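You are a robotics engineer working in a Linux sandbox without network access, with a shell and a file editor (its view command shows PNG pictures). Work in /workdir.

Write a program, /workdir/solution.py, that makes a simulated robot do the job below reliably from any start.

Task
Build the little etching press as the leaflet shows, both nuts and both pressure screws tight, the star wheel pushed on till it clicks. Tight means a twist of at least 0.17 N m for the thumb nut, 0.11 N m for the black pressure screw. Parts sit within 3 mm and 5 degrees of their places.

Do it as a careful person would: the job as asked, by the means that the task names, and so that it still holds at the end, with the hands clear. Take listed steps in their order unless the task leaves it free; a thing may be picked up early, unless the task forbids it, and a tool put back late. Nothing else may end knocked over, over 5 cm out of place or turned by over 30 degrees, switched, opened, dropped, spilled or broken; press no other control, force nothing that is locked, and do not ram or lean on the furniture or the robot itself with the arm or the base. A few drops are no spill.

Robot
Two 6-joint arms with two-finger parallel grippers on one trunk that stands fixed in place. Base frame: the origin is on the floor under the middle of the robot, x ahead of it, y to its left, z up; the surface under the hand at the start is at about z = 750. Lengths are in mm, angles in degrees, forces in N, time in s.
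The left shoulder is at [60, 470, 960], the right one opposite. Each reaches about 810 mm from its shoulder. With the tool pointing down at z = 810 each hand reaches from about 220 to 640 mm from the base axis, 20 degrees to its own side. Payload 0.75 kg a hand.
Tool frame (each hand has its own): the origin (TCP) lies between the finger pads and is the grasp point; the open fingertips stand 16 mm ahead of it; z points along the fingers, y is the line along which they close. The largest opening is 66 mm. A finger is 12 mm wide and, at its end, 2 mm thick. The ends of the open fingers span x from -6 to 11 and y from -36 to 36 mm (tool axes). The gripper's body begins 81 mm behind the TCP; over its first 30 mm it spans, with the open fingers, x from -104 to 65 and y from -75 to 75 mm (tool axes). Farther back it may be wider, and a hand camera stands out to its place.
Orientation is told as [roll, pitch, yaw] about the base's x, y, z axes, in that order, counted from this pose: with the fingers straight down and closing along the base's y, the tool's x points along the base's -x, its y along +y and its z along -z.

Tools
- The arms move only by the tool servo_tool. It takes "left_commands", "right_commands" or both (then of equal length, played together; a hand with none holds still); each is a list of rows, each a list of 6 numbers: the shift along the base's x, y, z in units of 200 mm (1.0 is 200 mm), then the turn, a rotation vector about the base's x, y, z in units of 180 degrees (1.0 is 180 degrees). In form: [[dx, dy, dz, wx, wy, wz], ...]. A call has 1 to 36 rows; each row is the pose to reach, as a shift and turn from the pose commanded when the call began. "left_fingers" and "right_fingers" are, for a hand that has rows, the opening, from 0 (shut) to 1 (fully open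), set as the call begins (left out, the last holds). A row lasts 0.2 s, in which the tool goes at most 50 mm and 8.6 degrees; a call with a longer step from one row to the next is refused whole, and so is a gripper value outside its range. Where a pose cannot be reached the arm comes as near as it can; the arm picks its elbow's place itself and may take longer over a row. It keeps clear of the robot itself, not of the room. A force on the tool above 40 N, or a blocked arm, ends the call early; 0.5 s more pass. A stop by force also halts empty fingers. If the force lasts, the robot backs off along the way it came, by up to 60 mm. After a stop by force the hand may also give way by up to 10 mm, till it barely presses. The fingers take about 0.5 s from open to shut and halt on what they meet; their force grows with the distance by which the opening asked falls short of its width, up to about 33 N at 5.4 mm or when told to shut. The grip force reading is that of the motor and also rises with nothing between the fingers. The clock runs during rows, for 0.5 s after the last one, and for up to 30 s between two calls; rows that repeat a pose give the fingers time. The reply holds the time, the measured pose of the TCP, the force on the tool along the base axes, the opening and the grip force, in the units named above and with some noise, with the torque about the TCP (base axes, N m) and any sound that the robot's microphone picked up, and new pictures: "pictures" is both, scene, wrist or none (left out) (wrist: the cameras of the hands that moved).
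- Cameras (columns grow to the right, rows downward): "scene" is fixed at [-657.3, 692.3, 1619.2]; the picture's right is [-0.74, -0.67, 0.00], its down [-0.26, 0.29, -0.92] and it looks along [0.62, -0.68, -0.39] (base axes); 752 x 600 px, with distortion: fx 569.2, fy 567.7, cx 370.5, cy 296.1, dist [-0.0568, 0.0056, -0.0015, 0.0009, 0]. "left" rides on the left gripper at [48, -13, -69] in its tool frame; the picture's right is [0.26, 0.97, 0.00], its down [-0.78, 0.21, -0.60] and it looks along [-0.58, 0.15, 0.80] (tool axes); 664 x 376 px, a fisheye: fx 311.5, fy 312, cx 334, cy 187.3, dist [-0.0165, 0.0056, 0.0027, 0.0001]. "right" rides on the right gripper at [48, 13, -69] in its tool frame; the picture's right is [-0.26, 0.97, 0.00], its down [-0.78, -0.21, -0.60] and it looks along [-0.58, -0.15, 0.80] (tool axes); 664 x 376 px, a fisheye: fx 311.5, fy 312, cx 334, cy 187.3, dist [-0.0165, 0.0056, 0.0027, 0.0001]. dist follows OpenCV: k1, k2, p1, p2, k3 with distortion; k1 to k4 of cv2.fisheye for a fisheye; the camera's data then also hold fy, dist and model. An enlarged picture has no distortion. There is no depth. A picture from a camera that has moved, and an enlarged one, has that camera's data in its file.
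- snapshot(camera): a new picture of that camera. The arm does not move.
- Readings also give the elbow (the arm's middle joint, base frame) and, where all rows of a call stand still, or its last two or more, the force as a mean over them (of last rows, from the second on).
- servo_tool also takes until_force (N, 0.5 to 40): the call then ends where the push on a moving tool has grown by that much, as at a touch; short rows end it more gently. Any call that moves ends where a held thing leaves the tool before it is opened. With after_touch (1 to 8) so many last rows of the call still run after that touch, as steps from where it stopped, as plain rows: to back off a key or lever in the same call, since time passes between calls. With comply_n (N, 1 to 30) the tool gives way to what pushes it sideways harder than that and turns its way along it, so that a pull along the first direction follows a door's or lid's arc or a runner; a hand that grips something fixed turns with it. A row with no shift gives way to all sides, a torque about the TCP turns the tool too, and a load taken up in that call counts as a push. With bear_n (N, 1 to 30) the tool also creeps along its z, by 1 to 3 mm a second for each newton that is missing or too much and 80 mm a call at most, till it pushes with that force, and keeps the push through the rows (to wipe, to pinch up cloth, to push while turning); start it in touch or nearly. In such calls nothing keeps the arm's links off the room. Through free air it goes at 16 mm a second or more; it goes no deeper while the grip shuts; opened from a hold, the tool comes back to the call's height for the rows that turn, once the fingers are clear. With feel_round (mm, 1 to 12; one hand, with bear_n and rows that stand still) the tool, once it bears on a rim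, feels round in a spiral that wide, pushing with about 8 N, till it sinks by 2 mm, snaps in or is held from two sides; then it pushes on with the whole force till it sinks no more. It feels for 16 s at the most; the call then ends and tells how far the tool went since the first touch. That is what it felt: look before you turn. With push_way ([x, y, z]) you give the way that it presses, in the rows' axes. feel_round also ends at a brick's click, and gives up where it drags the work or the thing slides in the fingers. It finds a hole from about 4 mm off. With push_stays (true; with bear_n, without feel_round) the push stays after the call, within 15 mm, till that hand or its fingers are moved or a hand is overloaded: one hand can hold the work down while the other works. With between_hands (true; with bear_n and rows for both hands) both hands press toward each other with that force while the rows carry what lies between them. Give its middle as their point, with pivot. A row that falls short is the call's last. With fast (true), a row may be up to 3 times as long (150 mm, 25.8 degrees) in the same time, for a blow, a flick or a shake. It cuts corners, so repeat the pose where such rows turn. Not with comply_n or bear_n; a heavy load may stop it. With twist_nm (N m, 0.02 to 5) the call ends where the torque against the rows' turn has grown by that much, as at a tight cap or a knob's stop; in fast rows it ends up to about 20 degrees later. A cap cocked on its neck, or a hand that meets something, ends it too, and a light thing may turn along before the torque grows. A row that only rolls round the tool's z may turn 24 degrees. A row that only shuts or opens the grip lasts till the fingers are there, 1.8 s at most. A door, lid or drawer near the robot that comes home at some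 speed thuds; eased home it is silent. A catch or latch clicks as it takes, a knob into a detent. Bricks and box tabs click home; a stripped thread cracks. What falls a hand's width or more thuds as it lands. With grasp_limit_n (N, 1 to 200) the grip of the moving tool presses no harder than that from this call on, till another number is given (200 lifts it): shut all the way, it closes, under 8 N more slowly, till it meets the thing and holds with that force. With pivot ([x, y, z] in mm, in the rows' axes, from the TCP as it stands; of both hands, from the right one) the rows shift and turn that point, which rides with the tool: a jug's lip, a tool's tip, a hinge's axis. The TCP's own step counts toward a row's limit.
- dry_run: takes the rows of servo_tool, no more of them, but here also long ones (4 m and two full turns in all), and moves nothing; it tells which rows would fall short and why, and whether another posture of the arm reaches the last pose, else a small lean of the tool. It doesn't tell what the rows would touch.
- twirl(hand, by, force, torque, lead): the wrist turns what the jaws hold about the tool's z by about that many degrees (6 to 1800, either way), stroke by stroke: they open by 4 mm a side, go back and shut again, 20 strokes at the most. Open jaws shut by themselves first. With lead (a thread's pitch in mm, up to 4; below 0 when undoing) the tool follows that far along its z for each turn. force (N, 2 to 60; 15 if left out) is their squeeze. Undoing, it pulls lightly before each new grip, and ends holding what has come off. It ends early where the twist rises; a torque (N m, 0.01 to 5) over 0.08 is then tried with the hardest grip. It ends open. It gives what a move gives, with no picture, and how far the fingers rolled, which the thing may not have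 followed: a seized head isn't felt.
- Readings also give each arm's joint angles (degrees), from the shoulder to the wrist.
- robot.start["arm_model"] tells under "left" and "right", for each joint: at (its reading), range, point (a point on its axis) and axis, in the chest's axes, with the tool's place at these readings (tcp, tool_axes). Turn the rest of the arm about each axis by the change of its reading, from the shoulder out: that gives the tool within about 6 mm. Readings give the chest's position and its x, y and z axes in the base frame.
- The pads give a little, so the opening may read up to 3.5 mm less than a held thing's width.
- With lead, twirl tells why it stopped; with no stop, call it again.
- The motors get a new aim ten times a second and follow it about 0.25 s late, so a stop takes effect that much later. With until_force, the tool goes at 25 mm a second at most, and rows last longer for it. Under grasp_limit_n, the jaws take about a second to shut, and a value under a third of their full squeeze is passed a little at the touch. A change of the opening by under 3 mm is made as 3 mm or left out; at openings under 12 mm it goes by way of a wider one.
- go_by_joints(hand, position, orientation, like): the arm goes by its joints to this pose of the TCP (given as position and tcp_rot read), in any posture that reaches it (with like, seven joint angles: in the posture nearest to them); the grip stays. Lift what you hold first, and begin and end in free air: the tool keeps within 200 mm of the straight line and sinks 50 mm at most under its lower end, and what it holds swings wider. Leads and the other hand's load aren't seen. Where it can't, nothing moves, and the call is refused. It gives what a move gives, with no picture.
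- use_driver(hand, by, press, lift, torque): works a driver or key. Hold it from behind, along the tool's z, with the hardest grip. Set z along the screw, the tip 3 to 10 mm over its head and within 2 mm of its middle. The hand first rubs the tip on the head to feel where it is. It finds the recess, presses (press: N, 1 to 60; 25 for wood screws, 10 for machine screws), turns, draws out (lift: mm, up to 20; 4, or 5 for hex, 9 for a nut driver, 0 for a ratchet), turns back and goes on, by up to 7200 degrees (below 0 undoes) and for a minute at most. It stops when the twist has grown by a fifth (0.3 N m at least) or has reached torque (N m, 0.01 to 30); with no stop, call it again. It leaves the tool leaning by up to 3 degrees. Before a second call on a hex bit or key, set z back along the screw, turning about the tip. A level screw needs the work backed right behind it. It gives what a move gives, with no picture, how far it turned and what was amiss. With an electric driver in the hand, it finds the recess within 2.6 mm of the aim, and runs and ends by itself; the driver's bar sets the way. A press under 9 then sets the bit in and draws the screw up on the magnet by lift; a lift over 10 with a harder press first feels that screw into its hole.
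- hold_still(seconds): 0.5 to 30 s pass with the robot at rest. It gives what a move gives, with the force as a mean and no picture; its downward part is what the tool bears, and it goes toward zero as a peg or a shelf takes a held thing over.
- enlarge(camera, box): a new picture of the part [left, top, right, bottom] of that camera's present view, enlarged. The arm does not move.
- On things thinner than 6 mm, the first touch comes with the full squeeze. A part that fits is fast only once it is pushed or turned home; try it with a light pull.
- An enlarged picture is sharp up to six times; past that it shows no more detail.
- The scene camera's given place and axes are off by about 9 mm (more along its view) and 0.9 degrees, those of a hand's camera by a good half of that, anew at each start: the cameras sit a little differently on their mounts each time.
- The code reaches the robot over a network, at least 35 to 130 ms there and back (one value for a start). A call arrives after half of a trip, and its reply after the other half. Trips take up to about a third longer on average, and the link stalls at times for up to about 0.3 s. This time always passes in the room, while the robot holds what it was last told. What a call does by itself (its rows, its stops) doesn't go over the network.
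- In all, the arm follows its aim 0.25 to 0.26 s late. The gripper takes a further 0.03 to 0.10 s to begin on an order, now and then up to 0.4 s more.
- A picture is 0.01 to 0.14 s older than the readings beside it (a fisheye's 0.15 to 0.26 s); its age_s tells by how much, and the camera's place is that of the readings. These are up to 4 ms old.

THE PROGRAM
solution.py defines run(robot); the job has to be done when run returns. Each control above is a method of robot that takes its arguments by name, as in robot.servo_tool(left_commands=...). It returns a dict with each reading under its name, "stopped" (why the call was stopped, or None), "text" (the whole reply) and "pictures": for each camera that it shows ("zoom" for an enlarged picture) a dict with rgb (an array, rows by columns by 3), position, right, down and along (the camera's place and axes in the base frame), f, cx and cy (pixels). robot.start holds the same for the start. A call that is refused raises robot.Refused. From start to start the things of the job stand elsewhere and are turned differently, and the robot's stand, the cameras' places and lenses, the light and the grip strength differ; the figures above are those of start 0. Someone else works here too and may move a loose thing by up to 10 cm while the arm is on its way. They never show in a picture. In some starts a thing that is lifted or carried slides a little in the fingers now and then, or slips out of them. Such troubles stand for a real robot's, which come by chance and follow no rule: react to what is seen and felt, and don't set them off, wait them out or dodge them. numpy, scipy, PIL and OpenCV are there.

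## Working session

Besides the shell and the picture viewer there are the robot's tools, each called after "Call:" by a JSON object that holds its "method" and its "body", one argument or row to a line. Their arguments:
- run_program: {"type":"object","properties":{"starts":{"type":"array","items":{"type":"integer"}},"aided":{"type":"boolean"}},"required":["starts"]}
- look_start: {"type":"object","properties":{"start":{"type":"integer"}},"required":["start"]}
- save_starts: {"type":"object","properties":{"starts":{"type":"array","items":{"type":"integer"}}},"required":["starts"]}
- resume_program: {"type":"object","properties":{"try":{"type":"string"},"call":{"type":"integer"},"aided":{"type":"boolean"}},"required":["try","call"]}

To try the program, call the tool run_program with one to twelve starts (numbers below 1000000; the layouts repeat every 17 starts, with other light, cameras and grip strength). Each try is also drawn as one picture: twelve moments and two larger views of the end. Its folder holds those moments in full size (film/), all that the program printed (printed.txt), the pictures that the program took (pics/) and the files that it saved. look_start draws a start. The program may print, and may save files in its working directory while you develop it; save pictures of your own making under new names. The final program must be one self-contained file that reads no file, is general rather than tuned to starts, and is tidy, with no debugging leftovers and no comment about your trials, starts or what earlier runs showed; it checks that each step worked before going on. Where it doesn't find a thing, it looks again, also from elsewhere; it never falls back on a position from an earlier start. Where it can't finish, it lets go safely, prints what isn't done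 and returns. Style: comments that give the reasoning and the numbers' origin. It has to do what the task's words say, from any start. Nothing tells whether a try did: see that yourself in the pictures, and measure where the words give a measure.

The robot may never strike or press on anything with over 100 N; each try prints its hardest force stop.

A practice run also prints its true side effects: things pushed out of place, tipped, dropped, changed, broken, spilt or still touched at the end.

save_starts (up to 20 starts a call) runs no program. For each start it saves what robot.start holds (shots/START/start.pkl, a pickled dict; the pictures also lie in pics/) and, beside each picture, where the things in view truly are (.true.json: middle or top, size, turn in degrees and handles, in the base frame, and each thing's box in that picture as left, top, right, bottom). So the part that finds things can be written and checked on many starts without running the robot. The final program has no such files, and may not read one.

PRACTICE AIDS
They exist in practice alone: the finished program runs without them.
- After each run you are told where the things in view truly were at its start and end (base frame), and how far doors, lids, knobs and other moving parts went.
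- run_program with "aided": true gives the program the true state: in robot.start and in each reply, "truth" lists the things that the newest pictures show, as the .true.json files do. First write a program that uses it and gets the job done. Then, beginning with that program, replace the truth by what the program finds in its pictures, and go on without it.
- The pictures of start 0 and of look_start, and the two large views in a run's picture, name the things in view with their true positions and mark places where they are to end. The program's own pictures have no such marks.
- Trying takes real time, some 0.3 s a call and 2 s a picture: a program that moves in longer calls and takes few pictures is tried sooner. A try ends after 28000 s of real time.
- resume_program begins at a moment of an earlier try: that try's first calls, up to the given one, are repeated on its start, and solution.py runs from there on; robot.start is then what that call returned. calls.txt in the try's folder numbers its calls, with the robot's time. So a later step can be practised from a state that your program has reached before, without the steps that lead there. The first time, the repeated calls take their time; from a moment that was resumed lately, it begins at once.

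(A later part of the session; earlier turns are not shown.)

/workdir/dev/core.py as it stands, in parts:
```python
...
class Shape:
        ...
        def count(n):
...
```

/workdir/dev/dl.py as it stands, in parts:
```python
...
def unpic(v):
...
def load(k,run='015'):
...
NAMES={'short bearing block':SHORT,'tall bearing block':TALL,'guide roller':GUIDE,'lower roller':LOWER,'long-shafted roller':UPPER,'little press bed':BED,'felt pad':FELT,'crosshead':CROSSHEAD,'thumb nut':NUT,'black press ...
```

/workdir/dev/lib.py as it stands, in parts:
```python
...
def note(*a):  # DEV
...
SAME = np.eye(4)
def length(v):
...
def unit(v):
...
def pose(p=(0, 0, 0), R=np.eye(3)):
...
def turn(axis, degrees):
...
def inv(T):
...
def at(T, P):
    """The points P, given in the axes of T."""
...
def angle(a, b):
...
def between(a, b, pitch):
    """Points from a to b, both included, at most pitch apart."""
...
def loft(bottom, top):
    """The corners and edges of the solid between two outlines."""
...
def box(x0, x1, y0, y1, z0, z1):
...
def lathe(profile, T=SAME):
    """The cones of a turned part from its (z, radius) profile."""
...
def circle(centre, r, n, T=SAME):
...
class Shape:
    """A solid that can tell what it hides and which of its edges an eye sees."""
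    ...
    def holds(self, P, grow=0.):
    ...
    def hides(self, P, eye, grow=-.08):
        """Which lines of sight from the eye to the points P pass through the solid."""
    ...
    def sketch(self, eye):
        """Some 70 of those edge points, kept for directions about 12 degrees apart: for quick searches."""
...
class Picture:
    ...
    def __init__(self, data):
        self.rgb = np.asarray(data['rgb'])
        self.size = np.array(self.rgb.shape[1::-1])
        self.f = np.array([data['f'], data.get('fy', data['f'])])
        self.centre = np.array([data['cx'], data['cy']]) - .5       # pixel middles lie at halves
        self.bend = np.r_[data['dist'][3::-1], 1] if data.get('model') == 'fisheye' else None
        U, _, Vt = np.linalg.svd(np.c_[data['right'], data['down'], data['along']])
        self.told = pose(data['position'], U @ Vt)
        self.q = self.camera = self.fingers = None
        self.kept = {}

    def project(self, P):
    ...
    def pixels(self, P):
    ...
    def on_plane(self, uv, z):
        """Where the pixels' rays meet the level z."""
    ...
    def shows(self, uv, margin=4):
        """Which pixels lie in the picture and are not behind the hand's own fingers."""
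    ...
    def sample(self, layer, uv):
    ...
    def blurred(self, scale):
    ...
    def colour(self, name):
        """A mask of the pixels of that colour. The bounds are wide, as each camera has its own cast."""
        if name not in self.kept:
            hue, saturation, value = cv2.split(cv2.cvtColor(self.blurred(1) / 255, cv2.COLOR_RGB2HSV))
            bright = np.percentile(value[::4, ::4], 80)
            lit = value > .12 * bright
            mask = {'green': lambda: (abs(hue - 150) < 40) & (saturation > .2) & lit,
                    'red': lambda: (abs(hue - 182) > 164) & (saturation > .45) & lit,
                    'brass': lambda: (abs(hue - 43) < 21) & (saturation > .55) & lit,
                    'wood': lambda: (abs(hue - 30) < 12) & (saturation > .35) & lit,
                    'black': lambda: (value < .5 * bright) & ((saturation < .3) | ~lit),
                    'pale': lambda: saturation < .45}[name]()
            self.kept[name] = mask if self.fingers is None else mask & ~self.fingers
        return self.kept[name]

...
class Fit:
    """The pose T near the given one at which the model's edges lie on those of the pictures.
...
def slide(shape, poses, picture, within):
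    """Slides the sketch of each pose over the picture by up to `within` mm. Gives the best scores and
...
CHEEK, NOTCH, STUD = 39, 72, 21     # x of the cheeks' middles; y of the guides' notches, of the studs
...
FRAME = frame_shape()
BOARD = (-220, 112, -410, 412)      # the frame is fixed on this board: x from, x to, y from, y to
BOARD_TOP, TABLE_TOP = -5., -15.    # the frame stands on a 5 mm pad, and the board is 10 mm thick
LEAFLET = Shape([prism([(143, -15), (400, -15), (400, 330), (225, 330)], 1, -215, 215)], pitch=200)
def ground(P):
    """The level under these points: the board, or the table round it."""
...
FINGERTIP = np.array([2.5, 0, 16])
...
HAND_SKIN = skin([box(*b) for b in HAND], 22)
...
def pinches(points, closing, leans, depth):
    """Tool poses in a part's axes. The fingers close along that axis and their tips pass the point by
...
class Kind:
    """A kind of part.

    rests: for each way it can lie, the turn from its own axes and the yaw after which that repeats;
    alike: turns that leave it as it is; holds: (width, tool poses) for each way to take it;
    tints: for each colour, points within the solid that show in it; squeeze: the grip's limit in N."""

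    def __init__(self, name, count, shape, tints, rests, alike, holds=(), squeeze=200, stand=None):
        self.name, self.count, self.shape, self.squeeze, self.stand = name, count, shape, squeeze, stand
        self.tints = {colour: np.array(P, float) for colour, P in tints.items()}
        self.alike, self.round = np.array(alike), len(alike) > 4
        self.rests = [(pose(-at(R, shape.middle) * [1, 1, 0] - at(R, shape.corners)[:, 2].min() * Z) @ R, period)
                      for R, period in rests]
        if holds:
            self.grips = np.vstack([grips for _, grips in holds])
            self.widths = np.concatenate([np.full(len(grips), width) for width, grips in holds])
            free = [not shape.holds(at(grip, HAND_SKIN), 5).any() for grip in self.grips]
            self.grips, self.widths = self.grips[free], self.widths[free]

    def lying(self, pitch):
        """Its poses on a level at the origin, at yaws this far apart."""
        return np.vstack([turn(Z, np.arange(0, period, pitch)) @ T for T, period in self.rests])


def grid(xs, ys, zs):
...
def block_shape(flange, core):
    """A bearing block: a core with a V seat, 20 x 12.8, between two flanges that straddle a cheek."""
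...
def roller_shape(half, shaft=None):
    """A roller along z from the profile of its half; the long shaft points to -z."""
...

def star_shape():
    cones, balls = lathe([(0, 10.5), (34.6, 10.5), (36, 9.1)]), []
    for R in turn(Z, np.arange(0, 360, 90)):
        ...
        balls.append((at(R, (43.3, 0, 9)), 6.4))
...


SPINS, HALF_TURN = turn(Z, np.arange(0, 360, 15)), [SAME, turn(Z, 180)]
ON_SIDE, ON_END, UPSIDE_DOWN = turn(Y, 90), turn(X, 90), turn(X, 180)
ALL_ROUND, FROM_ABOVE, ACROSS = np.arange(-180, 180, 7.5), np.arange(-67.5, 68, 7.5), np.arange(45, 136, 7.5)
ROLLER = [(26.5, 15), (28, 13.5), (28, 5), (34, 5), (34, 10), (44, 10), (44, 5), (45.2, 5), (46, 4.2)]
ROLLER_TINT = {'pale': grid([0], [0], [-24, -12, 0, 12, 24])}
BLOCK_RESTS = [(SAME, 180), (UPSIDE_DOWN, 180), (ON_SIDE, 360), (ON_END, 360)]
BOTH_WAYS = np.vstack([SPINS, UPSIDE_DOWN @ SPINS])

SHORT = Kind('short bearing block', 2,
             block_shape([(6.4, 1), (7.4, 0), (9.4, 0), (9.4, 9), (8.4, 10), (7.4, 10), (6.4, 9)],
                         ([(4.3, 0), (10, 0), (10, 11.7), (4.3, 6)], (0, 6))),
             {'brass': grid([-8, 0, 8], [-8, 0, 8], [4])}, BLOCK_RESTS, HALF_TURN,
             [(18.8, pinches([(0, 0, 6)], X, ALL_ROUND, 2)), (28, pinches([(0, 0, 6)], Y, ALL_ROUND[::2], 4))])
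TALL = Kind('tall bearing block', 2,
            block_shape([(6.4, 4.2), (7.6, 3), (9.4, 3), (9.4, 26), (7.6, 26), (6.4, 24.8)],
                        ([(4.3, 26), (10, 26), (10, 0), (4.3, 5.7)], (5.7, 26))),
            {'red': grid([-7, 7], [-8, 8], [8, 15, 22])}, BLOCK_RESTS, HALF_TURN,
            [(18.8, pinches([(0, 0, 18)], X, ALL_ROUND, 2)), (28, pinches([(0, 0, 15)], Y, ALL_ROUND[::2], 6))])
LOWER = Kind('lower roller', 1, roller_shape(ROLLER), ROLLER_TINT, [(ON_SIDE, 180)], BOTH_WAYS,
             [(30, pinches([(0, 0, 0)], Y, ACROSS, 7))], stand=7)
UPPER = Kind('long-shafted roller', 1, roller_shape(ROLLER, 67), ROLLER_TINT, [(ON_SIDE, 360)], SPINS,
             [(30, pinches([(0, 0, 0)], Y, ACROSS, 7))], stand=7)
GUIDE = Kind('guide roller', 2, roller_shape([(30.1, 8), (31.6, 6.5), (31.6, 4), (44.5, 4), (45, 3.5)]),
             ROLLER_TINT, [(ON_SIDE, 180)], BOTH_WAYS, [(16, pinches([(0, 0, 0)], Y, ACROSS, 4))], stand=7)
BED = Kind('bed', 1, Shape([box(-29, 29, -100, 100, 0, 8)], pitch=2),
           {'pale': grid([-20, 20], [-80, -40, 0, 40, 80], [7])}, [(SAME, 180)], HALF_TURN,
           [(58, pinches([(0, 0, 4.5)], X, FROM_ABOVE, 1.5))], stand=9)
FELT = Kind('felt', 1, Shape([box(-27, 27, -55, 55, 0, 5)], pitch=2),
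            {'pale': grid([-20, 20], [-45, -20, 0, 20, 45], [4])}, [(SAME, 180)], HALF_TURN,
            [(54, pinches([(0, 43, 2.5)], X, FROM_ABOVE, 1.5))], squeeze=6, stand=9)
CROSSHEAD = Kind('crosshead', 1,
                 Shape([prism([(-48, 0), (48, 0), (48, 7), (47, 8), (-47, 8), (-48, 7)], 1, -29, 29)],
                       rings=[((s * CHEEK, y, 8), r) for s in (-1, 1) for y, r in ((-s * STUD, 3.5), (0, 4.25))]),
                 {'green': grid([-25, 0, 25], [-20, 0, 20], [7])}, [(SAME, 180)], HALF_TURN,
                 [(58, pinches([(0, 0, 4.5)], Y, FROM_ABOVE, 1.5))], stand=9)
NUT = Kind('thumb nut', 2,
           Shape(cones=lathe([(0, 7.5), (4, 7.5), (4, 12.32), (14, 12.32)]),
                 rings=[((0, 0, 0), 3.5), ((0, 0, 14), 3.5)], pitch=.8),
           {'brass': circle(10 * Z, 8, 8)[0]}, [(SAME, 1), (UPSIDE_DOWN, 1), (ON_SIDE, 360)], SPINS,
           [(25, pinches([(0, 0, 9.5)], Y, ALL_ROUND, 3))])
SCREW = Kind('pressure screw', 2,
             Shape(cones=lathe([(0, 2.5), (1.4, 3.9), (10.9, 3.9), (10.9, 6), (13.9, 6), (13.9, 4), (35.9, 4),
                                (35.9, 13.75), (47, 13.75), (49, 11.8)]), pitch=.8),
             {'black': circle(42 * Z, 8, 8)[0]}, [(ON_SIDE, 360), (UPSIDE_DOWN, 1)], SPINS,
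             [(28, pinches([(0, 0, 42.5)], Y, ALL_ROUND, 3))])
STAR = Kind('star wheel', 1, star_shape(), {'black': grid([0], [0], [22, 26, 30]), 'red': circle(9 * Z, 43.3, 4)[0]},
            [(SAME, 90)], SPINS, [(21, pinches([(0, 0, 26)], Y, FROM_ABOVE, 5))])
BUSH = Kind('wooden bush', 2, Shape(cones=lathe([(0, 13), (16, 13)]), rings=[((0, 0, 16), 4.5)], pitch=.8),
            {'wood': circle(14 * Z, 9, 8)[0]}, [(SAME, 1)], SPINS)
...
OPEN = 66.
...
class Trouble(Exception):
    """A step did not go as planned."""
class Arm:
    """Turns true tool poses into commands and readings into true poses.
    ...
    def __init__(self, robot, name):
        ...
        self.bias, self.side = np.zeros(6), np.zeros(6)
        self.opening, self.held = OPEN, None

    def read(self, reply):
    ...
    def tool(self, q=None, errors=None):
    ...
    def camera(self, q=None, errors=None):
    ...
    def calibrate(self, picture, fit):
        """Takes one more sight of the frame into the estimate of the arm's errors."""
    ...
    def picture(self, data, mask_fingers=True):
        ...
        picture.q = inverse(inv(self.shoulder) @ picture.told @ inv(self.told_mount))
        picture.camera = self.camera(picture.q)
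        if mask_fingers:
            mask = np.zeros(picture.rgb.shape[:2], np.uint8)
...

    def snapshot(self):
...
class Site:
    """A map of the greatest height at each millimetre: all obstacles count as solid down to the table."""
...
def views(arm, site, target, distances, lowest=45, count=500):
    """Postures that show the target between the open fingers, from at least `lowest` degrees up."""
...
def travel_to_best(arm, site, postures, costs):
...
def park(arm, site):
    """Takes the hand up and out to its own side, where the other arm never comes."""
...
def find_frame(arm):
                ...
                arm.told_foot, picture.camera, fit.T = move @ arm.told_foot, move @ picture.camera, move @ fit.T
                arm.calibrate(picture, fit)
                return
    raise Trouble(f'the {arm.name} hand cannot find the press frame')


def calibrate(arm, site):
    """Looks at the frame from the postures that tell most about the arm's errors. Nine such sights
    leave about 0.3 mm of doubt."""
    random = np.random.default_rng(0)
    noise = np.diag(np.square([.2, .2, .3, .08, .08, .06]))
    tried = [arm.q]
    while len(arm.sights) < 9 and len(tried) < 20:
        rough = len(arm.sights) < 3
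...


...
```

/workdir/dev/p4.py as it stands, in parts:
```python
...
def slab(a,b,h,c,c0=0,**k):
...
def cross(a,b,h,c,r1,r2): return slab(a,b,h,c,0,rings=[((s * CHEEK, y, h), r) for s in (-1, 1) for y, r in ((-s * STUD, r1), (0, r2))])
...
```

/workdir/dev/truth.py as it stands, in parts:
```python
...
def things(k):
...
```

View /tmp/a.png

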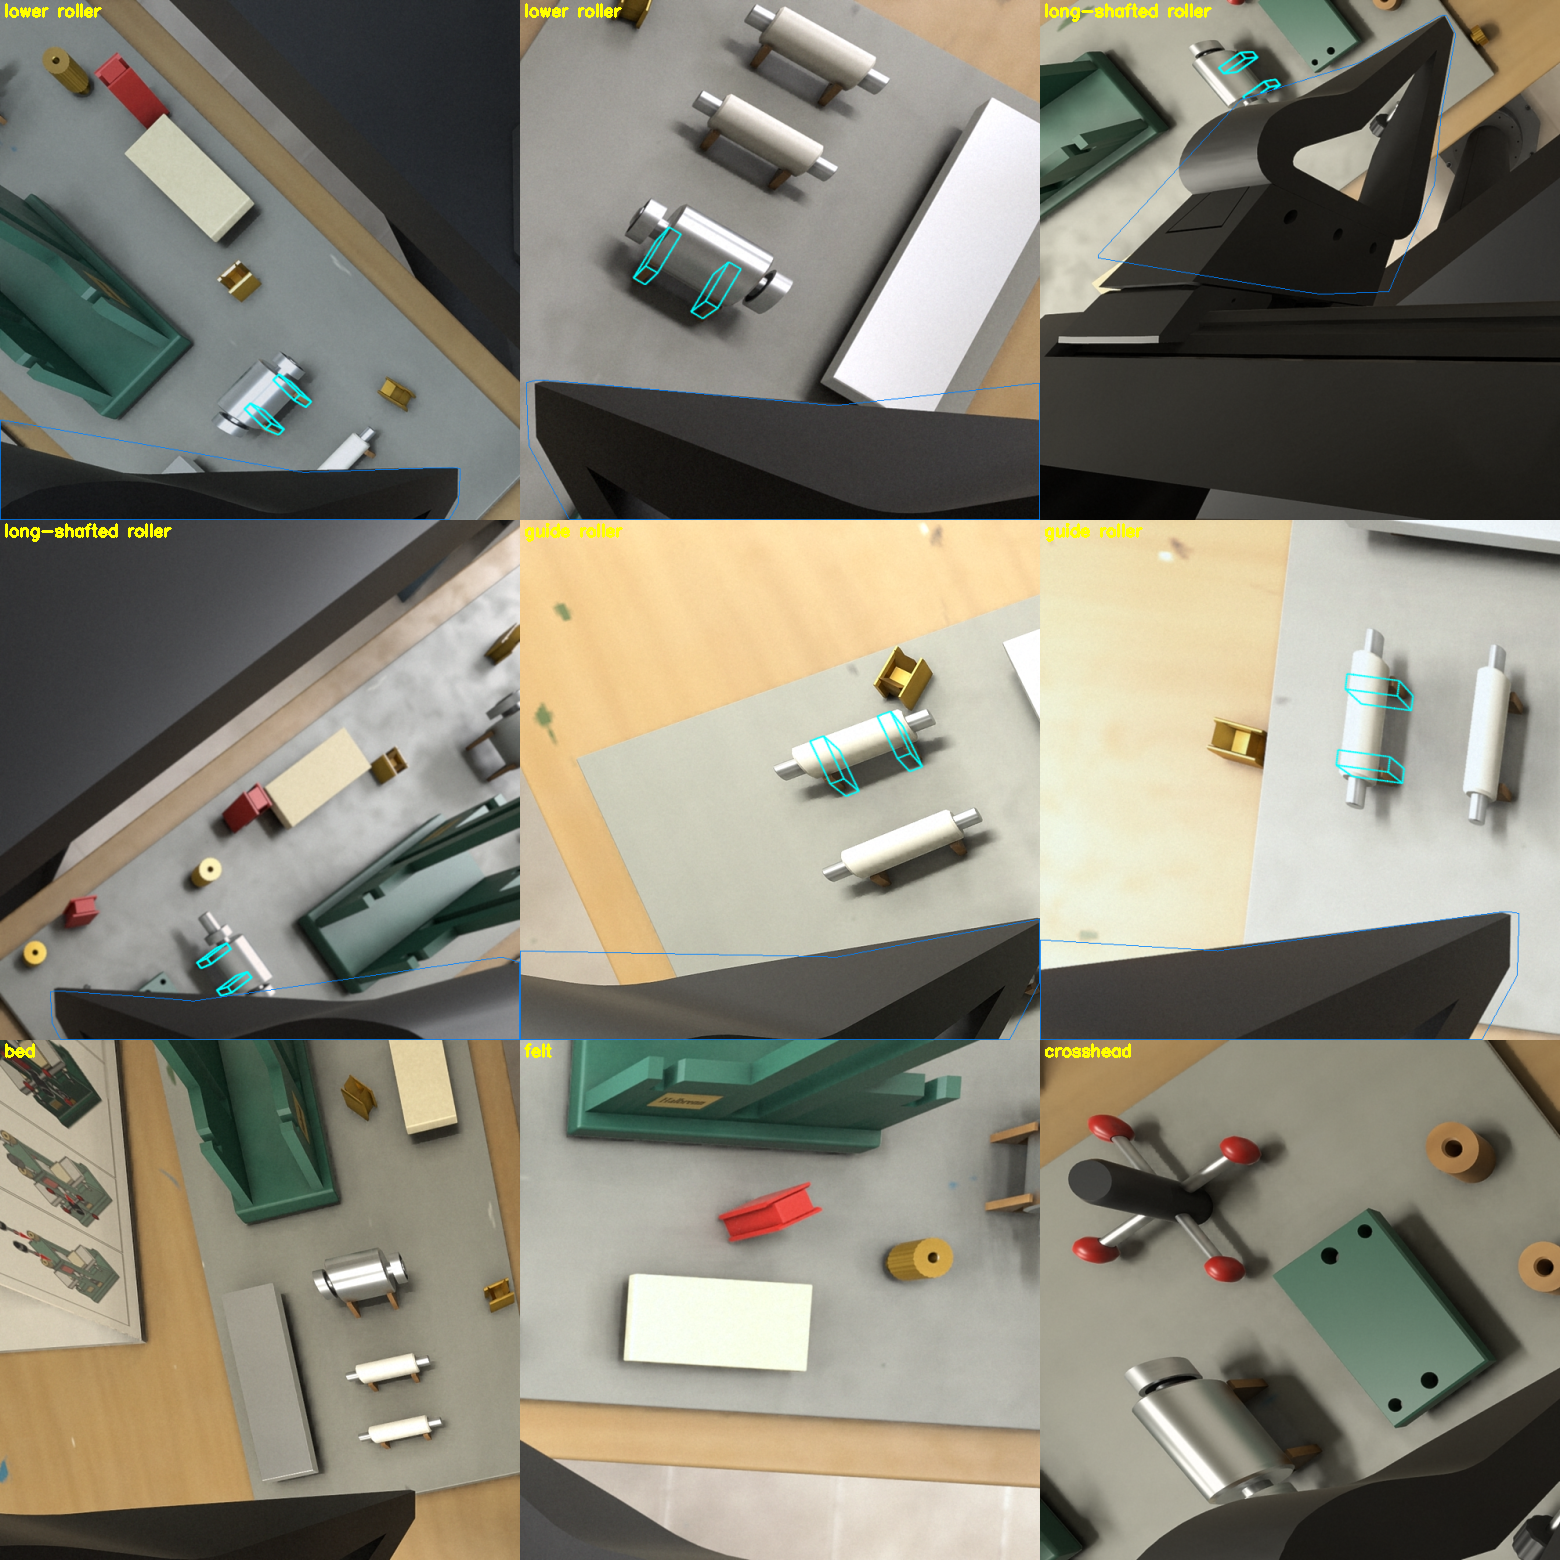

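```bash
cd /workdir; python - <<'E'
import re
def sub(f,a,b,n=1):
    s=open(f).read(); assert s.count(a)>=1,(f,a); open(f,'w').write(s.replace(a,b) if n==0 else s.replace(a,b,n))
f='src/20_pictures.py'
sub(f,"""        self.q = self.camera = self.fingers = None
        self.kept = {}
""","""        self.q = self.camera = self.fingers = None
        self.cast, self.kept = np.ones(3), {}
""")
sub(f,'''        """A mask of the pixels of that colour. The bounds are wide, as each camera has its own cast."""''',
'''        """A mask of the pixels of that colour, with the camera's cast taken out. The table has hue 33
        at saturation 0.4, the bushes 30 at 0.45, brass 41 to 45 at 0.65."""''')
sub(f,"cv2.cvtColor(self.blurred(1) / 255, cv2.COLOR_RGB2HSV)","cv2.cvtColor(self.blurred(1) / np.float32(255 * self.cast),\n                                                            cv2.COLOR_RGB2HSV)")
sub(f,"(abs(hue - 43) < 21) & (saturation > .55) & lit","(abs(hue - 49) < 13) & (saturation > .5) & lit")
sub(f,"(abs(hue - 30) < 12) & (saturation > .35) & lit","(abs(hue - 28) < 9) & (saturation > .33) & lit")
sub(f,"(value < .5 * bright)","(value < .45 * bright)")
sub(f,"saturation < .45}","saturation < .3}")
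f='src/30_models.py'
sub(f,'''    tints: for each colour, points within the solid that show in it; squeeze: the grip's limit in N."""

    def __init__(self, name, count, shape, tints, rests, alike, holds=(), squeeze=200, stand=None):
        self.name, self.count, self.shape, self.squeeze, self.stand = name, count, shape, squeeze, stand
        self.tints = {colour: np.array(P, float) for colour, P in tints.items()}
''','''    colour, tinted: points within the solid that show in that colour; squeeze: the grip's limit in N;
    stand: the height and shape of what the kit holds it on; sure: the least score of a true fit."""

    def __init__(self, name, count, shape, colour, tinted, rests, alike, holds=(), squeeze=200, stand=(0, None),
                 sure=.5):
        self.name, self.count, self.shape, self.squeeze, self.sure = name, count, shape, squeeze, sure
        self.colour, self.tinted, (self.raised, self.stand) = colour, np.array(tinted, float), stand
''')
s=open(f).read()
s=s[:s.index("SHORT = Kind(")]+'''SHORT = Kind('short bearing block', 2,
             block_shape([(6.4, 1), (7.4, 0), (9.4, 0), (9.4, 9), (8.4, 10), (7.4, 10), (6.4, 9)],
                         ([(4.3, 0), (10, 0), (10, 11.7), (4.3, 6)], (0, 6))),
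             'brass', grid([-8, 0, 8], [-8, 0, 8], [4]), BLOCK_RESTS, HALF_TURN,
             [(18.8, pinches([(0, 0, 6)], X, ALL_ROUND, 2)), (28, pinches([(0, 0, 6)], Y, ALL_ROUND[::2], 4))])
TALL = Kind('tall bearing block', 2,
            block_shape([(6.4, 4.2), (7.6, 3), (9.4, 3), (9.4, 26), (7.6, 26), (6.4, 24.8)],
                        ([(4.3, 26), (10, 26), (10, 0), (4.3, 5.7)], (5.7, 26))),
            'red', grid([-7, 7], [-8, 8], [8, 15, 22]), BLOCK_RESTS, HALF_TURN,
            [(18.8, pinches([(0, 0, 18)], X, ALL_ROUND, 2)), (28, pinches([(0, 0, 15)], Y, ALL_ROUND[::2], 6))])
LOWER = Kind('lower roller', 1, roller_shape(ROLLER), 'pale', AXIS, [(ON_SIDE, 180)], BOTH_WAYS,
             [(30, pinches([(0, 0, 0)], Y, ACROSS, 7))], stand=cradle(15))
UPPER = Kind('long-shafted roller', 1, roller_shape(ROLLER, 67), 'pale', AXIS, [(ON_SIDE, 360)], SPINS,
             [(30, pinches([(0, 0, 0)], Y, ACROSS, 7))], stand=cradle(15))
GUIDE = Kind('guide roller', 2, roller_shape([(30.1, 8), (31.6, 6.5), (31.6, 4), (44.5, 4), (45, 3.5)]),
             'pale', AXIS, [(ON_SIDE, 180)], BOTH_WAYS, [(16, pinches([(0, 0, 0)], Y, ACROSS, 4))], stand=cradle(8))
BED = Kind('bed', 1, slab(29, 100, 8, .5, .5, pitch=2), 'pale', grid([-20, 20], [-80, -40, 0, 40, 80], [7]),
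           [(SAME, 180)], HALF_TURN, [(58, pinches([(0, 0, 4.5)], X, FROM_ABOVE, 1.5))], stand=plinth(29, 100), sure=.65)
FELT = Kind('felt', 1, slab(27, 55.2, 5, .5, .5, pitch=2), 'pale', grid([-20, 20], [-45, -20, 0, 20, 45], [4]),
            [(SAME, 180)], HALF_TURN, [(54, pinches([(0, 43, 2.5)], X, FROM_ABOVE, 1.5))], squeeze=6,
            stand=plinth(27, 55), sure=.65)
CROSSHEAD = Kind('crosshead', 1,
                 slab(48.1, 29, 8, 1, 0,
                      rings=[((s * CHEEK, y, 8), r) for s in (-1, 1) for y, r in ((-s * STUD, 3.5), (0, 4.25))]),
                 'green', grid([-25, 0, 25], [-20, 0, 20], [7]), [(SAME, 180)], HALF_TURN,
                 [(58, pinches([(0, 0, 4.5)], Y, FROM_ABOVE, 1.5))], stand=plinth(48, 29))
NUT = Kind('thumb nut', 2,
           Shape(cones=lathe([(0, 7.5), (4, 7.5), (4, 12.32), (14, 12.32)]),
                 rings=[((0, 0, 0), 3.5), ((0, 0, 14), 3.5)], pitch=.8),
           'brass', circle(10 * Z, 8, 8)[0], [(SAME, 1), (UPSIDE_DOWN, 1), (ON_SIDE, 360)], SPINS,
           [(25, pinches([(0, 0, 9.5)], Y, ALL_ROUND, 3))], sure=.45)
SCREW = Kind('pressure screw', 2,
             Shape(cones=lathe([(0, 2.5), (1.4, 3.9), (10.9, 3.9), (10.9, 6), (13.9, 6), (13.9, 4), (35.9, 4),
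                                (35.9, 13.75), (47, 13.75), (49, 11.8)]), pitch=.8),
             'black', circle(42 * Z, 8, 8)[0], [(ON_SIDE, 360), (UPSIDE_DOWN, 1), (turn(Y, 74), 360)], SPINS,
             [(28, pinches([(0, 0, 42.5)], Y, ALL_ROUND, 3))], sure=.45)
STAR = Kind('star wheel', 1, star_shape(), 'red', circle(9 * Z, 43.3, 4)[0], [(SAME, 90)], SPINS,
            [(21, pinches([(0, 0, 26)], Y, FROM_ABOVE, 5))])
BUSH = Kind('wooden bush', 2, Shape(cones=lathe([(0, 13), (16, 13)]), rings=[((0, 0, 16), 4.5)], pitch=.8),
            'wood', circle(14 * Z, 9, 8)[0], [(SAME, 1)], SPINS)
KINDS = [UPPER, LOWER, GUIDE, BED, FELT, CROSSHEAD, STAR, SCREW, TALL, NUT, SHORT, BUSH]
'''
s=s.replace("ROLLER_TINT = {'pale': grid([0], [0], [-24, -12, 0, 12, 24])}","AXIS = grid([0], [0], [-24, -12, 0, 12, 24])")
s=s.replace('''def star_shape():''','''def slab(a, b, h, top, bottom, **details):
    """A plate of half sizes a and b and height h, with bevels at its top and bottom."""
    rings = [[(x * (a - c), y * (b - c), z) for x, y in ((-1, -1), (1, -1), (1, 1), (-1, 1))]
             for c, z in ((bottom, 0), (0, bottom), (0, h - top), (top, h))]
    return Shape([loft(p, q) for p, q in zip(rings, rings[1:]) if p != q], **details)


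def cradle(r):
    return 7, Shape([box(r / 2, r + 7, -r - 2, r + 2, z - 4, z + 4) for z in (-20, 20)], pitch=20)


def plinth(a, b):
    return 9, Shape([box(4 - a, a - 4, 4 - b, b - 4, -9, 0)], pitch=20)


def star_shape():''')
open(f,'w').write(s)
f='src/40_arm.py'
sub(f,"        self.opening, self.held = OPEN, None\n","        self.opening, self.held, self.cast = OPEN, None, np.ones(3)\n")
sub(f,"        picture.camera = self.camera(picture.q)\n","        picture.camera, picture.cast = self.camera(picture.q), self.cast\n")
E
cat > src/60_search.py <<'E'


# ---------------------------------------------------------------------------------------------
# Finding the loose parts and keeping track of them.
# ---------------------------------------------------------------------------------------------
class Part:
    def __init__(self, kind, T, fit=None):
        self.kind, self.T, self.fit = kind, T, fit
        self.grip, self.seated = None, False        # grip: its pose in the tool's axes while it is held

    def middle(self):
        return at(self.T, self.kind.shape.middle)

    def covers(self, P, grow=3):
        return self.kind.shape.holds(at(inv(self.T), np.atleast_2d(P)), grow)

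    def meets(self, other):
        inner = at(other.T, .8 * other.kind.shape.corners + .2 * other.kind.shape.middle)
        return self.covers(inner, 0).mean() > .1 or self.covers(other.middle(), 0)[0]


def convincing(kind, fit, picture):
    """Whether the fit is the part. Glare can hide its colour, so a very clear outline does without."""
    uv = picture.pixels(at(fit.T, kind.tinted))
    uv = uv[picture.shows(uv)]
    tinted = len(uv) and picture.sample(picture.colour(kind.colour), uv).mean() > .35
    return fit.score > (kind.sure if tinted else max(kind.sure, .72))


def in_view(shape, T, picture, blockers=()):
    """The share of the shape's edges that the picture shows."""
    P = at(T, shape.sketch(at(inv(T), picture.camera[:3, 3]))[0])
    seen = picture.shows(picture.pixels(P))
    for other, place in blockers:
        seen &= ~other.hides(at(inv(place), P), at(inv(place), picture.camera[:3, 3]))
    return seen.mean()


def on_table(P):
    """Where a part could lie: the table ends 35 mm before the board, and the leaflet stands behind it."""
    x, y = P[..., 0], abs(P[..., 1])
    return (x > BOARD[0] - 35) & (x < np.where(y > 215, 320, 143)) & (y < 680)


def guesses(kind, spot, picture, within):
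    """The likeliest poses of such a part near the spot, with their scores, best first."""
    flat = kind.lying(7.5 if kind.shape.radius > 40 else 15)
    around = np.array(grid([-1, 1], [-1, 1], [0]))
    levels = ground(spot + around * min(kind.shape.radius + 4, 45))
    poses = [pose(z * Z) @ flat for z in {*levels, *(levels + kind.raised * (levels == BOARD_TOP))}]
    if np.ptp(levels) and not kind.raised:      # it may lean on the board's edge, one end on the table
        leaning = turn(np.cross(levels @ around, Z), np.degrees(np.arctan(np.c_[[2.5, 4.5, 6.5]] / kind.shape.radius * 1.4)))
        poses += list(pose((TABLE_TOP + 5) * Z) @ leaning @ flat)
    return slide(kind.shape, pose(spot * [1, 1, 0]) @ np.vstack(poses), picture, within)


def fit_lying(kind, T, picture, span, blockers=()):
    """Fits a part that lies on something. Near the board's edge it may be well tilted."""
    at_edge = np.ptp(ground(at(T, kind.shape.corners * 1.2))) > 0 and not kind.raised
    doubt = [10, 10, 3, 8, 8, 10] if at_edge else [10, 10, 1, 4, 4, 10] if kind is SCREW else [10, 10, 1, 1, 1, 10]
    return Fit(kind.shape, T, [picture], doubt, span, blockers)


def seeds(picture, kinds):
    """Spots worth a closer look, each with the kinds that could lie there."""
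    eye, found = picture.camera[:3, 3], []
    for colour in {kind.colour for kind in kinds} - {'pale'} | ({'black'} if STAR in kinds else set()):
        mask = cv2.morphologyEx(picture.colour(colour).astype(np.uint8), cv2.MORPH_CLOSE, np.ones((3, 3)))
        _, _, stats, centres = cv2.connectedComponentsWithStats(cv2.morphologyEx(mask, cv2.MORPH_OPEN, np.ones((4, 4))))
        spots = picture.on_plane(centres[1:], 5)
        for spot, area in zip(spots, stats[1:, 4] * (length(spots - eye) / picture.f[0]) ** 2):
            rivals = [k for k in KINDS if ('black' if k is STAR else k.colour) == colour      # the star by its hub
                      and 60 < area < 3 * k.shape.radius ** 2 + 300 and (k is not BUSH or ground(spot) == BOARD_TOP)]
            if set(rivals) & set(kinds) and on_table(spot) and length(spot - eye) < 450:
                if max(guesses(k, spot, picture, 16 + k.shape.radius / 4)[0][0] for k in rivals) > .3:
                    found.append((spot, rivals))
    # Steel and felt have no colour to go by, so their outlines are tried all over the picture.
    pale = [k for k in KINDS if k.colour == 'pale']
    cells = np.array(grid(range(-220, 320, 60), range(-660, 680, 60), [10.]))
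    cells = cells[picture.shows(picture.pixels(cells), 20) & (length(cells - eye) < 430) & on_table(cells)]
    for kind in [k for k in pale if k in kinds]:
        hits = [slide(kind.shape, pose(cell * [1, 1, 0]) @ kind.lying(7.5), picture, 36) for cell in cells]
        for _, poses in sorted(hits, key=lambda hit: -hit[0][0])[:kind.count + 2]:
            fit = Fit(kind.shape, poses[0], [picture], [10, 10, 6, 1, 1, 10], 7)
            if convincing(kind, fit, picture) and on_table(fit.T[:3, 3]):
                found.append((at(fit.T, kind.shape.middle), pale))
    return sorted(found, key=lambda seed: length(seed[0] - eye))


class Bench:
    """The two arms, and all that is known to stand before them."""

    def __init__(self, robot):
        self.arms = [Arm(robot, 'left'), Arm(robot, 'right')]
        self.parts, self.stands = [], []

    def solids(self, without=None):
        return [(FRAME, SAME)] + [(p.kind.shape, p.T) for p in self.parts if p is not without and p.grip is None]

    def site(self, without=None):
        return Site(self.solids(without) + [(LEAFLET, SAME)] + self.stands)

    def blockers(self, part, picture):
        """The solids that may hide some of the part."""
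        eye, shape = picture.camera[:3, 3], part.kind.shape
        sight = between(part.middle(), eye, 15)
        return [(other, T) for other, T in self.solids(part)
                if length(sight - at(T, other.middle)).min() < other.radius + shape.radius]

    def missing(self):
        return [k for k in KINDS if sum(p.kind is k for p in self.parts) < k.count]

    def use(self, arm):
        """Takes the other arm out of this one's way."""
        for other in self.arms:
            if other is not arm:
                park(other, self.site())
        return arm

    def match(self, kind, spot, picture, within):
        """The part of that kind that the picture shows near the spot, if it does."""
        scores, poses = guesses(kind, spot, picture, within)
        frame = [(FRAME, SAME)] if length(spot) < 260 else []
        fits = [fit_lying(kind, T, picture, 4, frame) for T in poses[:5][scores[:5] > .28]]
        fits = [fit for fit in fits if convincing(kind, fit, picture) and in_view(kind.shape, fit.T, picture, frame) > .8]
        best = max(fits, key=lambda fit: fit.evidence, default=None)
        return best and Part(kind, best.T, best)

    def adopt(self, part, picture):
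        """Notes the part, unless something known explains that place in the picture as well."""
        known = [p for p in self.parts if p.grip is None and (p.meets(part) or part.meets(p))]
        if any(p.seated or fit_lying(p.kind, p.T, picture, 3).evidence > .97 * part.fit.evidence for p in known):
            return
        note('  adopt', part.kind.name, part.middle(), part.fit.score, int(part.fit.evidence), [p.kind.name for p in known])  # DEV
        self.parts = [p for p in self.parts if p not in known] + [part]
        if part.kind.raised and at(part.T, part.kind.shape.corners)[:, 2].min() > BOARD_TOP + 4:
            self.stands = [s for s in self.stands if length(s[1][:3, 3] - part.T[:3, 3]) > 25] + [(part.kind.stand, part.T)]

    def identify(self, arm, spot, rivals):
        """Has a closer look at the spot and notes the parts that explain it best."""
        picture = arm.zoom(spot, max(k.shape.radius for k in rivals) + 22)
        found = [self.match(kind, spot, picture, 16 + kind.shape.radius / 4) for kind in rivals]
        note('identify', spot, [(k.name[:5], p and (round(float(p.fit.score), 2), int(p.fit.evidence))) for k, p in zip(rivals, found)])  # DEV
        for part in sorted(filter(None, found), key=lambda p: -p.fit.evidence):
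            self.adopt(part, picture)

    def scan(self, arm, picture, kinds):
        """Looks through a picture for parts of these kinds that are not yet known."""
        done = []
        for spot, rivals in seeds(picture, kinds):
            sight = between(spot - 15 * unit(picture.camera[:3, 3] - spot), spot + 45 * unit(picture.camera[:3, 3] - spot), 3)
            known = [p for p in self.parts if p.grip is None and (p.seated or p.fit.score > .58) and p.covers(sight).any()]
            if not (any(p.kind in rivals or p.kind.shape.radius > 40 for p in known) or FRAME.holds(sight, 2).any()
                    or any(length(spot - s) < 15 and r == rivals for s, r in done)):
                done.append((spot, rivals))
                self.identify(arm, spot, rivals)

    def look_over(self, arm, spot, kinds):
        """Searches the table round the spot from high enough to pass over anything unknown."""
        site = self.site()
        q = views(self.use(arm), site, spot, (260, 320), 45, 2000)
        q = q[at(arm.tool(q), np.vstack([HAND_SKIN, FINGERTIP]))[..., 2].min(1) > 140]
        if travel_to_best(arm, site, q, angle(arm.camera(q)[:, :3, 2], -Z) / 8):
            self.scan(arm, arm.snapshot(), kinds)

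    def nearest_arm(self, spot):
        return min(self.arms, key=lambda arm: length(spot - arm.told_foot[:3, 3]))

    def survey(self):
        """Each hand looks over its side of the table; while something is missing, also between those
        looks and farther out."""
        for k, y in enumerate(range(480, -481, -160)):
            for x in (-180, 50)[::(-1) ** k]:
                self.look_over(self.nearest_arm(np.array([x, y, 0])), np.array([x, y, 0.]), KINDS)
        self.search(lambda: [k for k in self.missing() if k is not BUSH], self.arms[1].tool()[:3, 3])

    def search(self, wanted, near):
        """Looks from ever new places, beginning near that point, until no kind is wanted any more."""
        spots = np.array(grid([-200, -70, 60, 200], range(-560, 561, 160), [0.]))
        spots = list(np.vstack([near * [1, 1, 0], spots[on_table(spots)]]))
        while wanted() and spots:
            near = spots.pop(np.argmin(length(np.array(spots) - near)))
            self.look_over(self.nearest_arm(near), near, wanted())
E
python - <<'E'
f='/workdir/src/50_site.py'
s=open(f).read()
s=s.replace('''            if fit:
                arm.calibrate(picture, fit)
    if len(arm.sights) < 6:
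        raise Trouble(f'the {arm.name} hand sees the frame too seldom to be calibrated')
''','''            if fit:
                arm.calibrate(picture, fit)
                uv = picture.pixels(grey[~FRAME.hides(grey, picture.camera[:3, 3])])
                casts += list(picture.sample(picture.blurred(2), uv[picture.shows(uv)]) + 1)
    if len(arm.sights) < 6:
        raise Trouble(f'the {arm.name} hand sees the frame too seldom to be calibrated')
    arm.cast = np.median(casts / np.mean(casts, 1, keepdims=True), 0)
''').replace('''    tried = [arm.q]
''','''    grey = np.array(grid(range(-130, 101, 15), range(-170, 171, 15), [BOARD_TOP]))     # the board tells the cast
    tried, casts = [arm.q], []
''')
open(f,'w').write(s)
E
cd dev; python build.py lib; cat > s4.py <<'E'
# offline: seeds on the snapshots, identify on the stored zooms
from dl import *
import lib
lib.note=lambda *a:0
for k in map(int,sys.argv[1:]):
    b,out=load(k);t0=time.time();nz=0;import truth;TH=truth.things(k);seen={}
    cast={}
    for h in('left','right'):
        C=[]
        for hh,pv,zs in out:
            if hh==h:
                p=unpic(pv);uv=p.pixels(np.array(grid(range(-200,100,20),range(-400,400,20),[-5.])));C+=list(p.sample(p.blurred(2),uv[p.shows(uv)])+1)
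        cast[h]=np.median(C/np.mean(C,1,keepdims=True),0)
    for h,pv,zs in out:
        p=unpic(pv);p.cast=cast[h]
        class A:
            def zoom(s,spot,r):
                global nz;nz+=1
                c=[(length((t['w']-spot)[:2]),zv) for t,zv in zs];c.sort(key=lambda c:c[0])
                if c and c[0][0]<30: z=unpic(c[0][1]);z.cast=p.cast;return z
                return p
        b.scan(A(),p,KINDS)
    print(k,'zooms',nz,'time',time.time()-t0,'missing',[m.name for m in b.missing()],len(b.stands))
    for p in b.parts:
        d=[(length(p.middle()-t['w']+5*Z),t) for t in TH if NAMES[t['name']] is p.kind];d.sort(key=lambda c:c[0])
        if not d or d[0][0]>2.2: print('   ',p.kind.name,p.middle(),round(p.fit.score,2),d and (p.middle()-d[0][1]['w']+5*Z),d and d[0][1]['tilt'])
E
(python s4.py 2 4 5 > /tmp/b.txt & python s4.py 9 13 16; wait; cat /tmp/b.txt)
```

```text
9 zooms 77 time 44.59767150878906 missing ['thumb nut', 'wooden bush'] 8
    short bearing block [-91.3  127.31   1.03] 0.9 [-0.3   0.31  5.03] 0
    star wheel [  57.24 -246.07   12.68] 0.81 [ 0.24 -1.07  4.68] 0
    felt [-169.55    0.      5.88] 0.8 [0.45 0.   3.88] 0
    tall bearing block [-218.19   82.29    7.2 ] 0.87 [-0.19  0.29  5.2 ] 5
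    thumb nut [-119.62 -102.31    2.19] 0.82 [ 0.38 -0.31  5.19] 0
    long-shafted roller [ -70.04 -200.56   16.45] 0.79 [ 0.96 -0.56  4.45] 90
    crosshead [ -54.11 -295.55    8.34] 0.91 [ 0.89 -0.55  5.34] 0
    lower roller [-70.11 199.98  17.29] 0.82 [-0.11 -0.02  5.29] 90
    guide roller [-75.12 289.8    9.86] 0.79 [-0.12 -0.2   4.86] 90
    guide roller [-75.27 354.94   9.53] 0.78 [-0.27 -0.06  4.53] 90
    bed [ 54.8  279.49   8.05] 0.9 [-0.2  -0.51  5.05] 0
    short bearing block [-37.83 391.15  -1.52] 0.82 [-0.83 -0.85  2.48] 0
    pressure screw [ 205.79 -361.16   -4.45] 0.73 [0.79 0.84 5.55] 74
    tall bearing block [-177.96 -117.75    7.83] 0.96 [0.04 0.25 4.83] 0
    short bearing block [-173.03 -439.05   -4.72] 0.62 [ -82.03 -566.05   -0.72] 0
    pressure screw [-190.45 -304.16    9.36] 0.76 [-0.45  0.84  5.36] 90
    bed [  11.85 -391.22    0.25] 0.69 [ -43.15 -671.22   -2.75] 0
    felt [  61.53 -391.73  -13.06] 0.74 [ 231.53 -391.73  -15.06] 0
    pressure screw [ 160.5  -198.66   -5.01] 0.46 [-44.5  163.34   4.99] 74
    pressure screw [163.46 -80.25  -4.98] 0.58 [-41.54 281.75   5.02] 74
    felt [-167.4  -401.84    6.49] 0.66 [   2.6  -401.84    4.49] 0
    pressure screw [ -61.79 -220.75    9.21] 0.45 [128.21  84.25   5.21] 90
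    pressure screw [-73.38 -87.78   5.19] 0.57 [116.62 217.22   1.19] 90
13 zooms 71 time 39.38139319419861 missing [] 8
    bed [ 84.67 -11.03  -6.36] 0.76 [  29.67 -291.03   -9.36] 0
    felt [-170.79    0.21    6.63] 0.9 [-0.79  0.21  4.63] 0
    short bearing block [-98.99  -1.58   1.5 ] 0.89 [ 0.01 -0.58  5.5 ] 0
    long-shafted roller [ -70.52 -200.96   16.41] 0.74 [-0.52 -0.96  4.41] 90
    pressure screw [-153.63 -244.57    8.25] 0.78 [ 0.37 -1.57  4.25] 90
    crosshead [ -55.16 -294.69    8.84] 0.82 [-0.16  0.31  5.84] 0
    lower roller [-70.2  200.14  16.7 ] 0.76 [-0.2   0.14  4.7 ] 90
    short bearing block [-206.54  231.36   -1.2 ] 0.73 [-0.54  0.36  2.8 ] 0
    guide roller [-75.18 290.03   9.78] 0.84 [-0.18  0.03  4.78] 90
    bed [ 55.01 279.92   6.94] 0.96 [ 0.01 -0.08  3.94] 0
    bed [-254.57  245.12  -11.57] 0.69 [-309.57  -34.88  -14.57] 0
    guide roller [-75.42 355.24   9.95] 0.82 [-0.42  0.24  4.95] 90
    pressure screw [227.91 652.39  -0.99] 0.49 [381.91 895.39  -4.99] 90
    tall bearing block [-130.48 -316.46    7.75] 0.8 [-0.48 -0.46  4.75] 0
    bed [-253.36 -169.73  -13.12] 0.76 [-308.36 -449.73  -16.12] 0
    felt [-250.29 -189.19    6.83] 0.69 [ -80.29 -189.19    4.83] 0
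    wooden bush [ -79.61 -374.76    2.23] 0.84 [] []
    thumb nut [-178.63 -428.8    -4.34] 0.72 [0.37 1.2  6.66] 26
    tall bearing block [ -99.57 -454.12   -5.76] 0.66 [0.43 0.88 5.24] 90
    thumb nut [-185.22 -338.65    2.05] 0.72 [-0.22  0.35  5.05] 0
    wooden bush [  -5.11 -374.27    2.3 ] 0.82 [] []
    pressure screw [  52.07 -342.45    8.12] 0.77 [1.07 0.55 4.12] 90
    star wheel [  57.78 -243.99   12.52] 0.71 [0.78 1.01 4.52] 0
16 zooms 63 time 37.68314480781555 missing [] 7
    pressure screw [ 41.26 157.21   5.05] 0.45 [ 20.26 519.21   1.05] 90
    long-shafted roller [ -70.93 -200.27   17.28] 0.74 [ 0.07 -0.27  5.28] 90
    felt [-170.05   -0.26    6.91] 0.84 [-0.05 -0.26  4.91] 0
    short bearing block [-209.16  128.99    1.02] 0.85 [-0.16 -0.01  5.02] 0
    lower roller [-67.49 203.32  10.42] 0.72 [ 2.51  3.32 -1.58] 90
    bed [ 54.9  279.39  10.44] 0.76 [-0.1  -0.61  7.44] 0
    short bearing block [-194.29  350.66    1.06] 0.85 [-0.29 -0.34  5.06] 0
    guide roller [-75.31 289.73   9.79] 0.73 [-0.31 -0.27  4.79] 90
    guide roller [-75.34 354.5    9.96] 0.72 [-0.34 -0.5   4.96] 90
    star wheel [ 111.1  -335.31   11.86] 0.73 [ 0.1  -0.31  3.86] 0
    thumb nut [-180.99 -272.09    1.7 ] 0.72 [ 0.01 -0.09  4.7 ] 0
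    crosshead [ -54.56 -294.85    7.61] 0.84 [0.44 0.15 4.61] 0
    tall bearing block [-127.41 -399.68    7.6 ] 0.78 [-0.41  0.32  4.6 ] 0
    pressure screw [-210.51 -316.01    9.14] 0.57 [-0.51 -0.01  5.14] 90
    wooden bush [ -80.84 -374.52    2.34] 0.9 [] []
    wooden bush [  -6.18 -374.37    2.33] 0.69 [] []
    pressure screw [  21.16 -361.23    8.67] 0.63 [0.16 0.77 4.67] 90
    thumb nut [  56.86 -431.85   -8.62] 0.49 [-1.14 -1.85  2.38] 25
    tall bearing block [-209.52 -417.41    6.13] 0.75 [-1.52 -2.41  4.13] 6
2 zooms 74 time 43.76414608955383 missing [] 9
    pressure screw [ 40.49 157.34   5.09] 0.45 [161.49 510.34   1.09] 90
    tall bearing block [-191.29  -86.25    7.89] 0.81 [-1.29 -0.25  4.89] 0
    thumb nut [-165.1  -159.68    2.11] 0.68 [-4.1  -3.68  5.11] 0
    felt [-169.98    0.01    6.73] 0.88 [0.02 0.01 4.73] 0
    tall bearing block [-210.48 -302.64    7.51] 0.88 [-0.48 -2.64  4.51] 0
    lower roller [-69.91 199.9   16.88] 0.78 [ 0.09 -0.1   4.88] 90
    bed [-255.24  168.63  -11.03] 0.68 [-310.24 -111.37  -14.03] 0
    felt [-248.51  155.      8.88] 0.67 [-78.51 155.     6.88] 0
    short bearing block [-131.94   88.63    1.98] 0.84 [ 0.06 -0.37  5.98] 0
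    guide roller [-74.92 289.74   9.93] 0.81 [ 0.08 -0.26  4.93] 90
    bed [ 55.06 279.87   7.36] 0.96 [ 0.06 -0.13  4.36] 0
    short bearing block [-161.46  276.01    1.51] 0.85 [-0.46  0.01  5.51] 0
    felt [-248.25  300.03    9.15] 0.7 [-78.25 300.03   7.15] 0
    guide roller [-75.15 355.13   9.97] 0.78 [-0.15  0.13  4.97] 90
    star wheel [ 128.02 -273.3     4.64] 0.66 [ 0.02 -0.3   3.64] 7
    wooden bush [  -5.04 -375.23    2.27] 0.83 [] []
    long-shafted roller [ -70.57 -200.25   16.66] 0.69 [ 0.43 -0.25  4.66] 90
    bed [-255.47 -148.71  -11.1 ] 0.67 [-310.47 -428.71  -14.1 ] 0
    crosshead [ -54.68 -295.45    7.59] 0.77 [ 0.32 -0.45  4.59] 0
    pressure screw [-120.65 -353.81    9.15] 0.54 [ 0.35 -0.81  5.15] 90
    wooden bush [ -80.35 -375.15    2.43] 0.8 [] []
    thumb nut [-205.21 -366.05    1.59] 0.72 [-0.21 -0.05  4.59] 0
    pressure screw [  48.44 -416.12    8.72] 0.74 [ 0.44 -0.12  4.72] 90
    pressure screw [ -60.5  -221.03    8.96] 0.46 [ 60.5  131.97   4.96] 90
4 zooms 64 time 39.94539833068848 missing [] 7
    short bearing block [-189.29  140.56    1.57] 0.88 [-0.29 -0.44  5.57] 0
    felt [-170.35    0.02    7.12] 0.82 [-0.35  0.02  5.12] 0
    tall bearing block [-100.98  -25.28    8.05] 0.86 [ 0.02 -1.28  5.05] 0
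    guide roller [-75.42 354.26   9.95] 0.77 [-0.42 -0.74  4.95] 90
    thumb nut [-122.35 -129.4     2.84] 0.88 [-0.35 -1.4   5.84] 0
    short bearing block [-89.41 434.94  -3.14] 0.61 [-2.41 -3.06 10.86] 0
    felt [ 53.78 227.67  -2.23] 0.7 [223.78 227.67  -4.23] 0
    lower roller [-70.37 200.    16.48] 0.7 [-0.37  0.    4.48] 90
    bed [ 54.52 280.64   7.59] 0.87 [-0.48  0.64  4.59] 0
    guide roller [-75.52 289.82   9.75] 0.71 [-0.52 -0.18  4.75] 90
    bed [ 84.57 -10.73  -6.97] 0.77 [  29.57 -290.73   -9.97] 0
    star wheel [  56.84 -245.07   12.91] 0.71 [-0.16 -0.07  4.91] 0
    crosshead [ -55.37 -294.97    8.22] 0.81 [-0.37  0.03  5.22] 0
    tall bearing block [-198.12 -281.26    8.21] 0.86 [-0.12 -0.26  5.21] 0
    thumb nut [-199.17 -357.62    2.09] 0.84 [-0.17 -0.62  5.09] 0
    wooden bush [ -79.96 -375.25    2.6 ] 0.87 [] []
    pressure screw [ -22.68 -410.96    0.82] 0.63 [0.32 0.04 4.82] 95
    wooden bush [  -4.94 -374.81    2.23] 0.84 [] []
    long-shafted roller [ -70.64 -199.66   16.93] 0.74 [-0.64  0.34  4.93] 90
    pressure screw [ -55.68 -223.49    8.67] 0.45 [-32.68 187.51  12.67] 95
    pressure screw [-227.48 -424.91    6.01] 0.49 [ 0.52 -0.91 12.01] 90
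5 zooms 74 time 40.25713753700256 missing [] 8
    short bearing block [-211.83  142.91    1.42] 0.88 [ 0.17 -0.09  5.42] 0
    short bearing block [-183.82  341.42    1.19] 0.9 [0.18 0.42 5.19] 0
    thumb nut [-113.59 -110.57    2.74] 0.87 [ 0.41 -0.57  5.74] 0
    tall bearing block [ -85.19 -156.44    8.48] 0.81 [ 0.81 -1.44  5.48] 0
    lower roller [-69.96 200.3   17.26] 0.79 [0.04 0.3  5.26] 90
    pressure screw [  20.83 -150.88    9.13] 0.65 [ 0.83 -0.88  5.13] 90
    guide roller [-75.18 290.21  10.12] 0.77 [-0.18  0.21  5.12] 90
    felt [-169.62   -1.44    6.38] 0.89 [ 0.38 -1.44  4.38] 0
    bed [ 62.34 320.51  -0.66] 0.67 [ 7.34 40.51 -3.66] 0
    felt [ 57.36 324.6    7.16] 0.67 [227.36 324.6    5.16] 0
    guide roller [-75.43 355.17   9.95] 0.77 [-0.43  0.17  4.95] 90
    guide roller [-72.15 175.21  10.11] 0.5 [   2.85 -114.79    5.11] 90
    pressure screw [ -27.08 -207.83   20.07] 0.55 [-47.08 -57.83  16.07] 90
    crosshead [ -55.39 -295.25    7.67] 0.82 [-0.39 -0.25  4.67] 0
    star wheel [  76.91 -332.73   11.86] 0.69 [-0.09 -0.73  3.86] 0
    wooden bush [  -5.16 -374.81    2.29] 0.85 [] []
    long-shafted roller [ -70.64 -200.52   16.55] 0.77 [ 0.36 -0.52  4.55] 90
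    thumb nut [ -96.5  -398.13    1.02] 0.76 [ 0.5  -1.13  4.02] 0
    wooden bush [ -79.6  -375.97    1.25] 0.79 [] []
    pressure screw [  70.35 -423.63    8.86] 0.74 [ 0.35 -0.63  4.86] 90
    pressure screw [ -59.22 -220.98    5.62] 0.49 [-79.22 -70.98   1.62] 90
    tall bearing block [-190.45 -444.76   -5.25] 0.68 [-0.45 -0.76  5.75] 90
```

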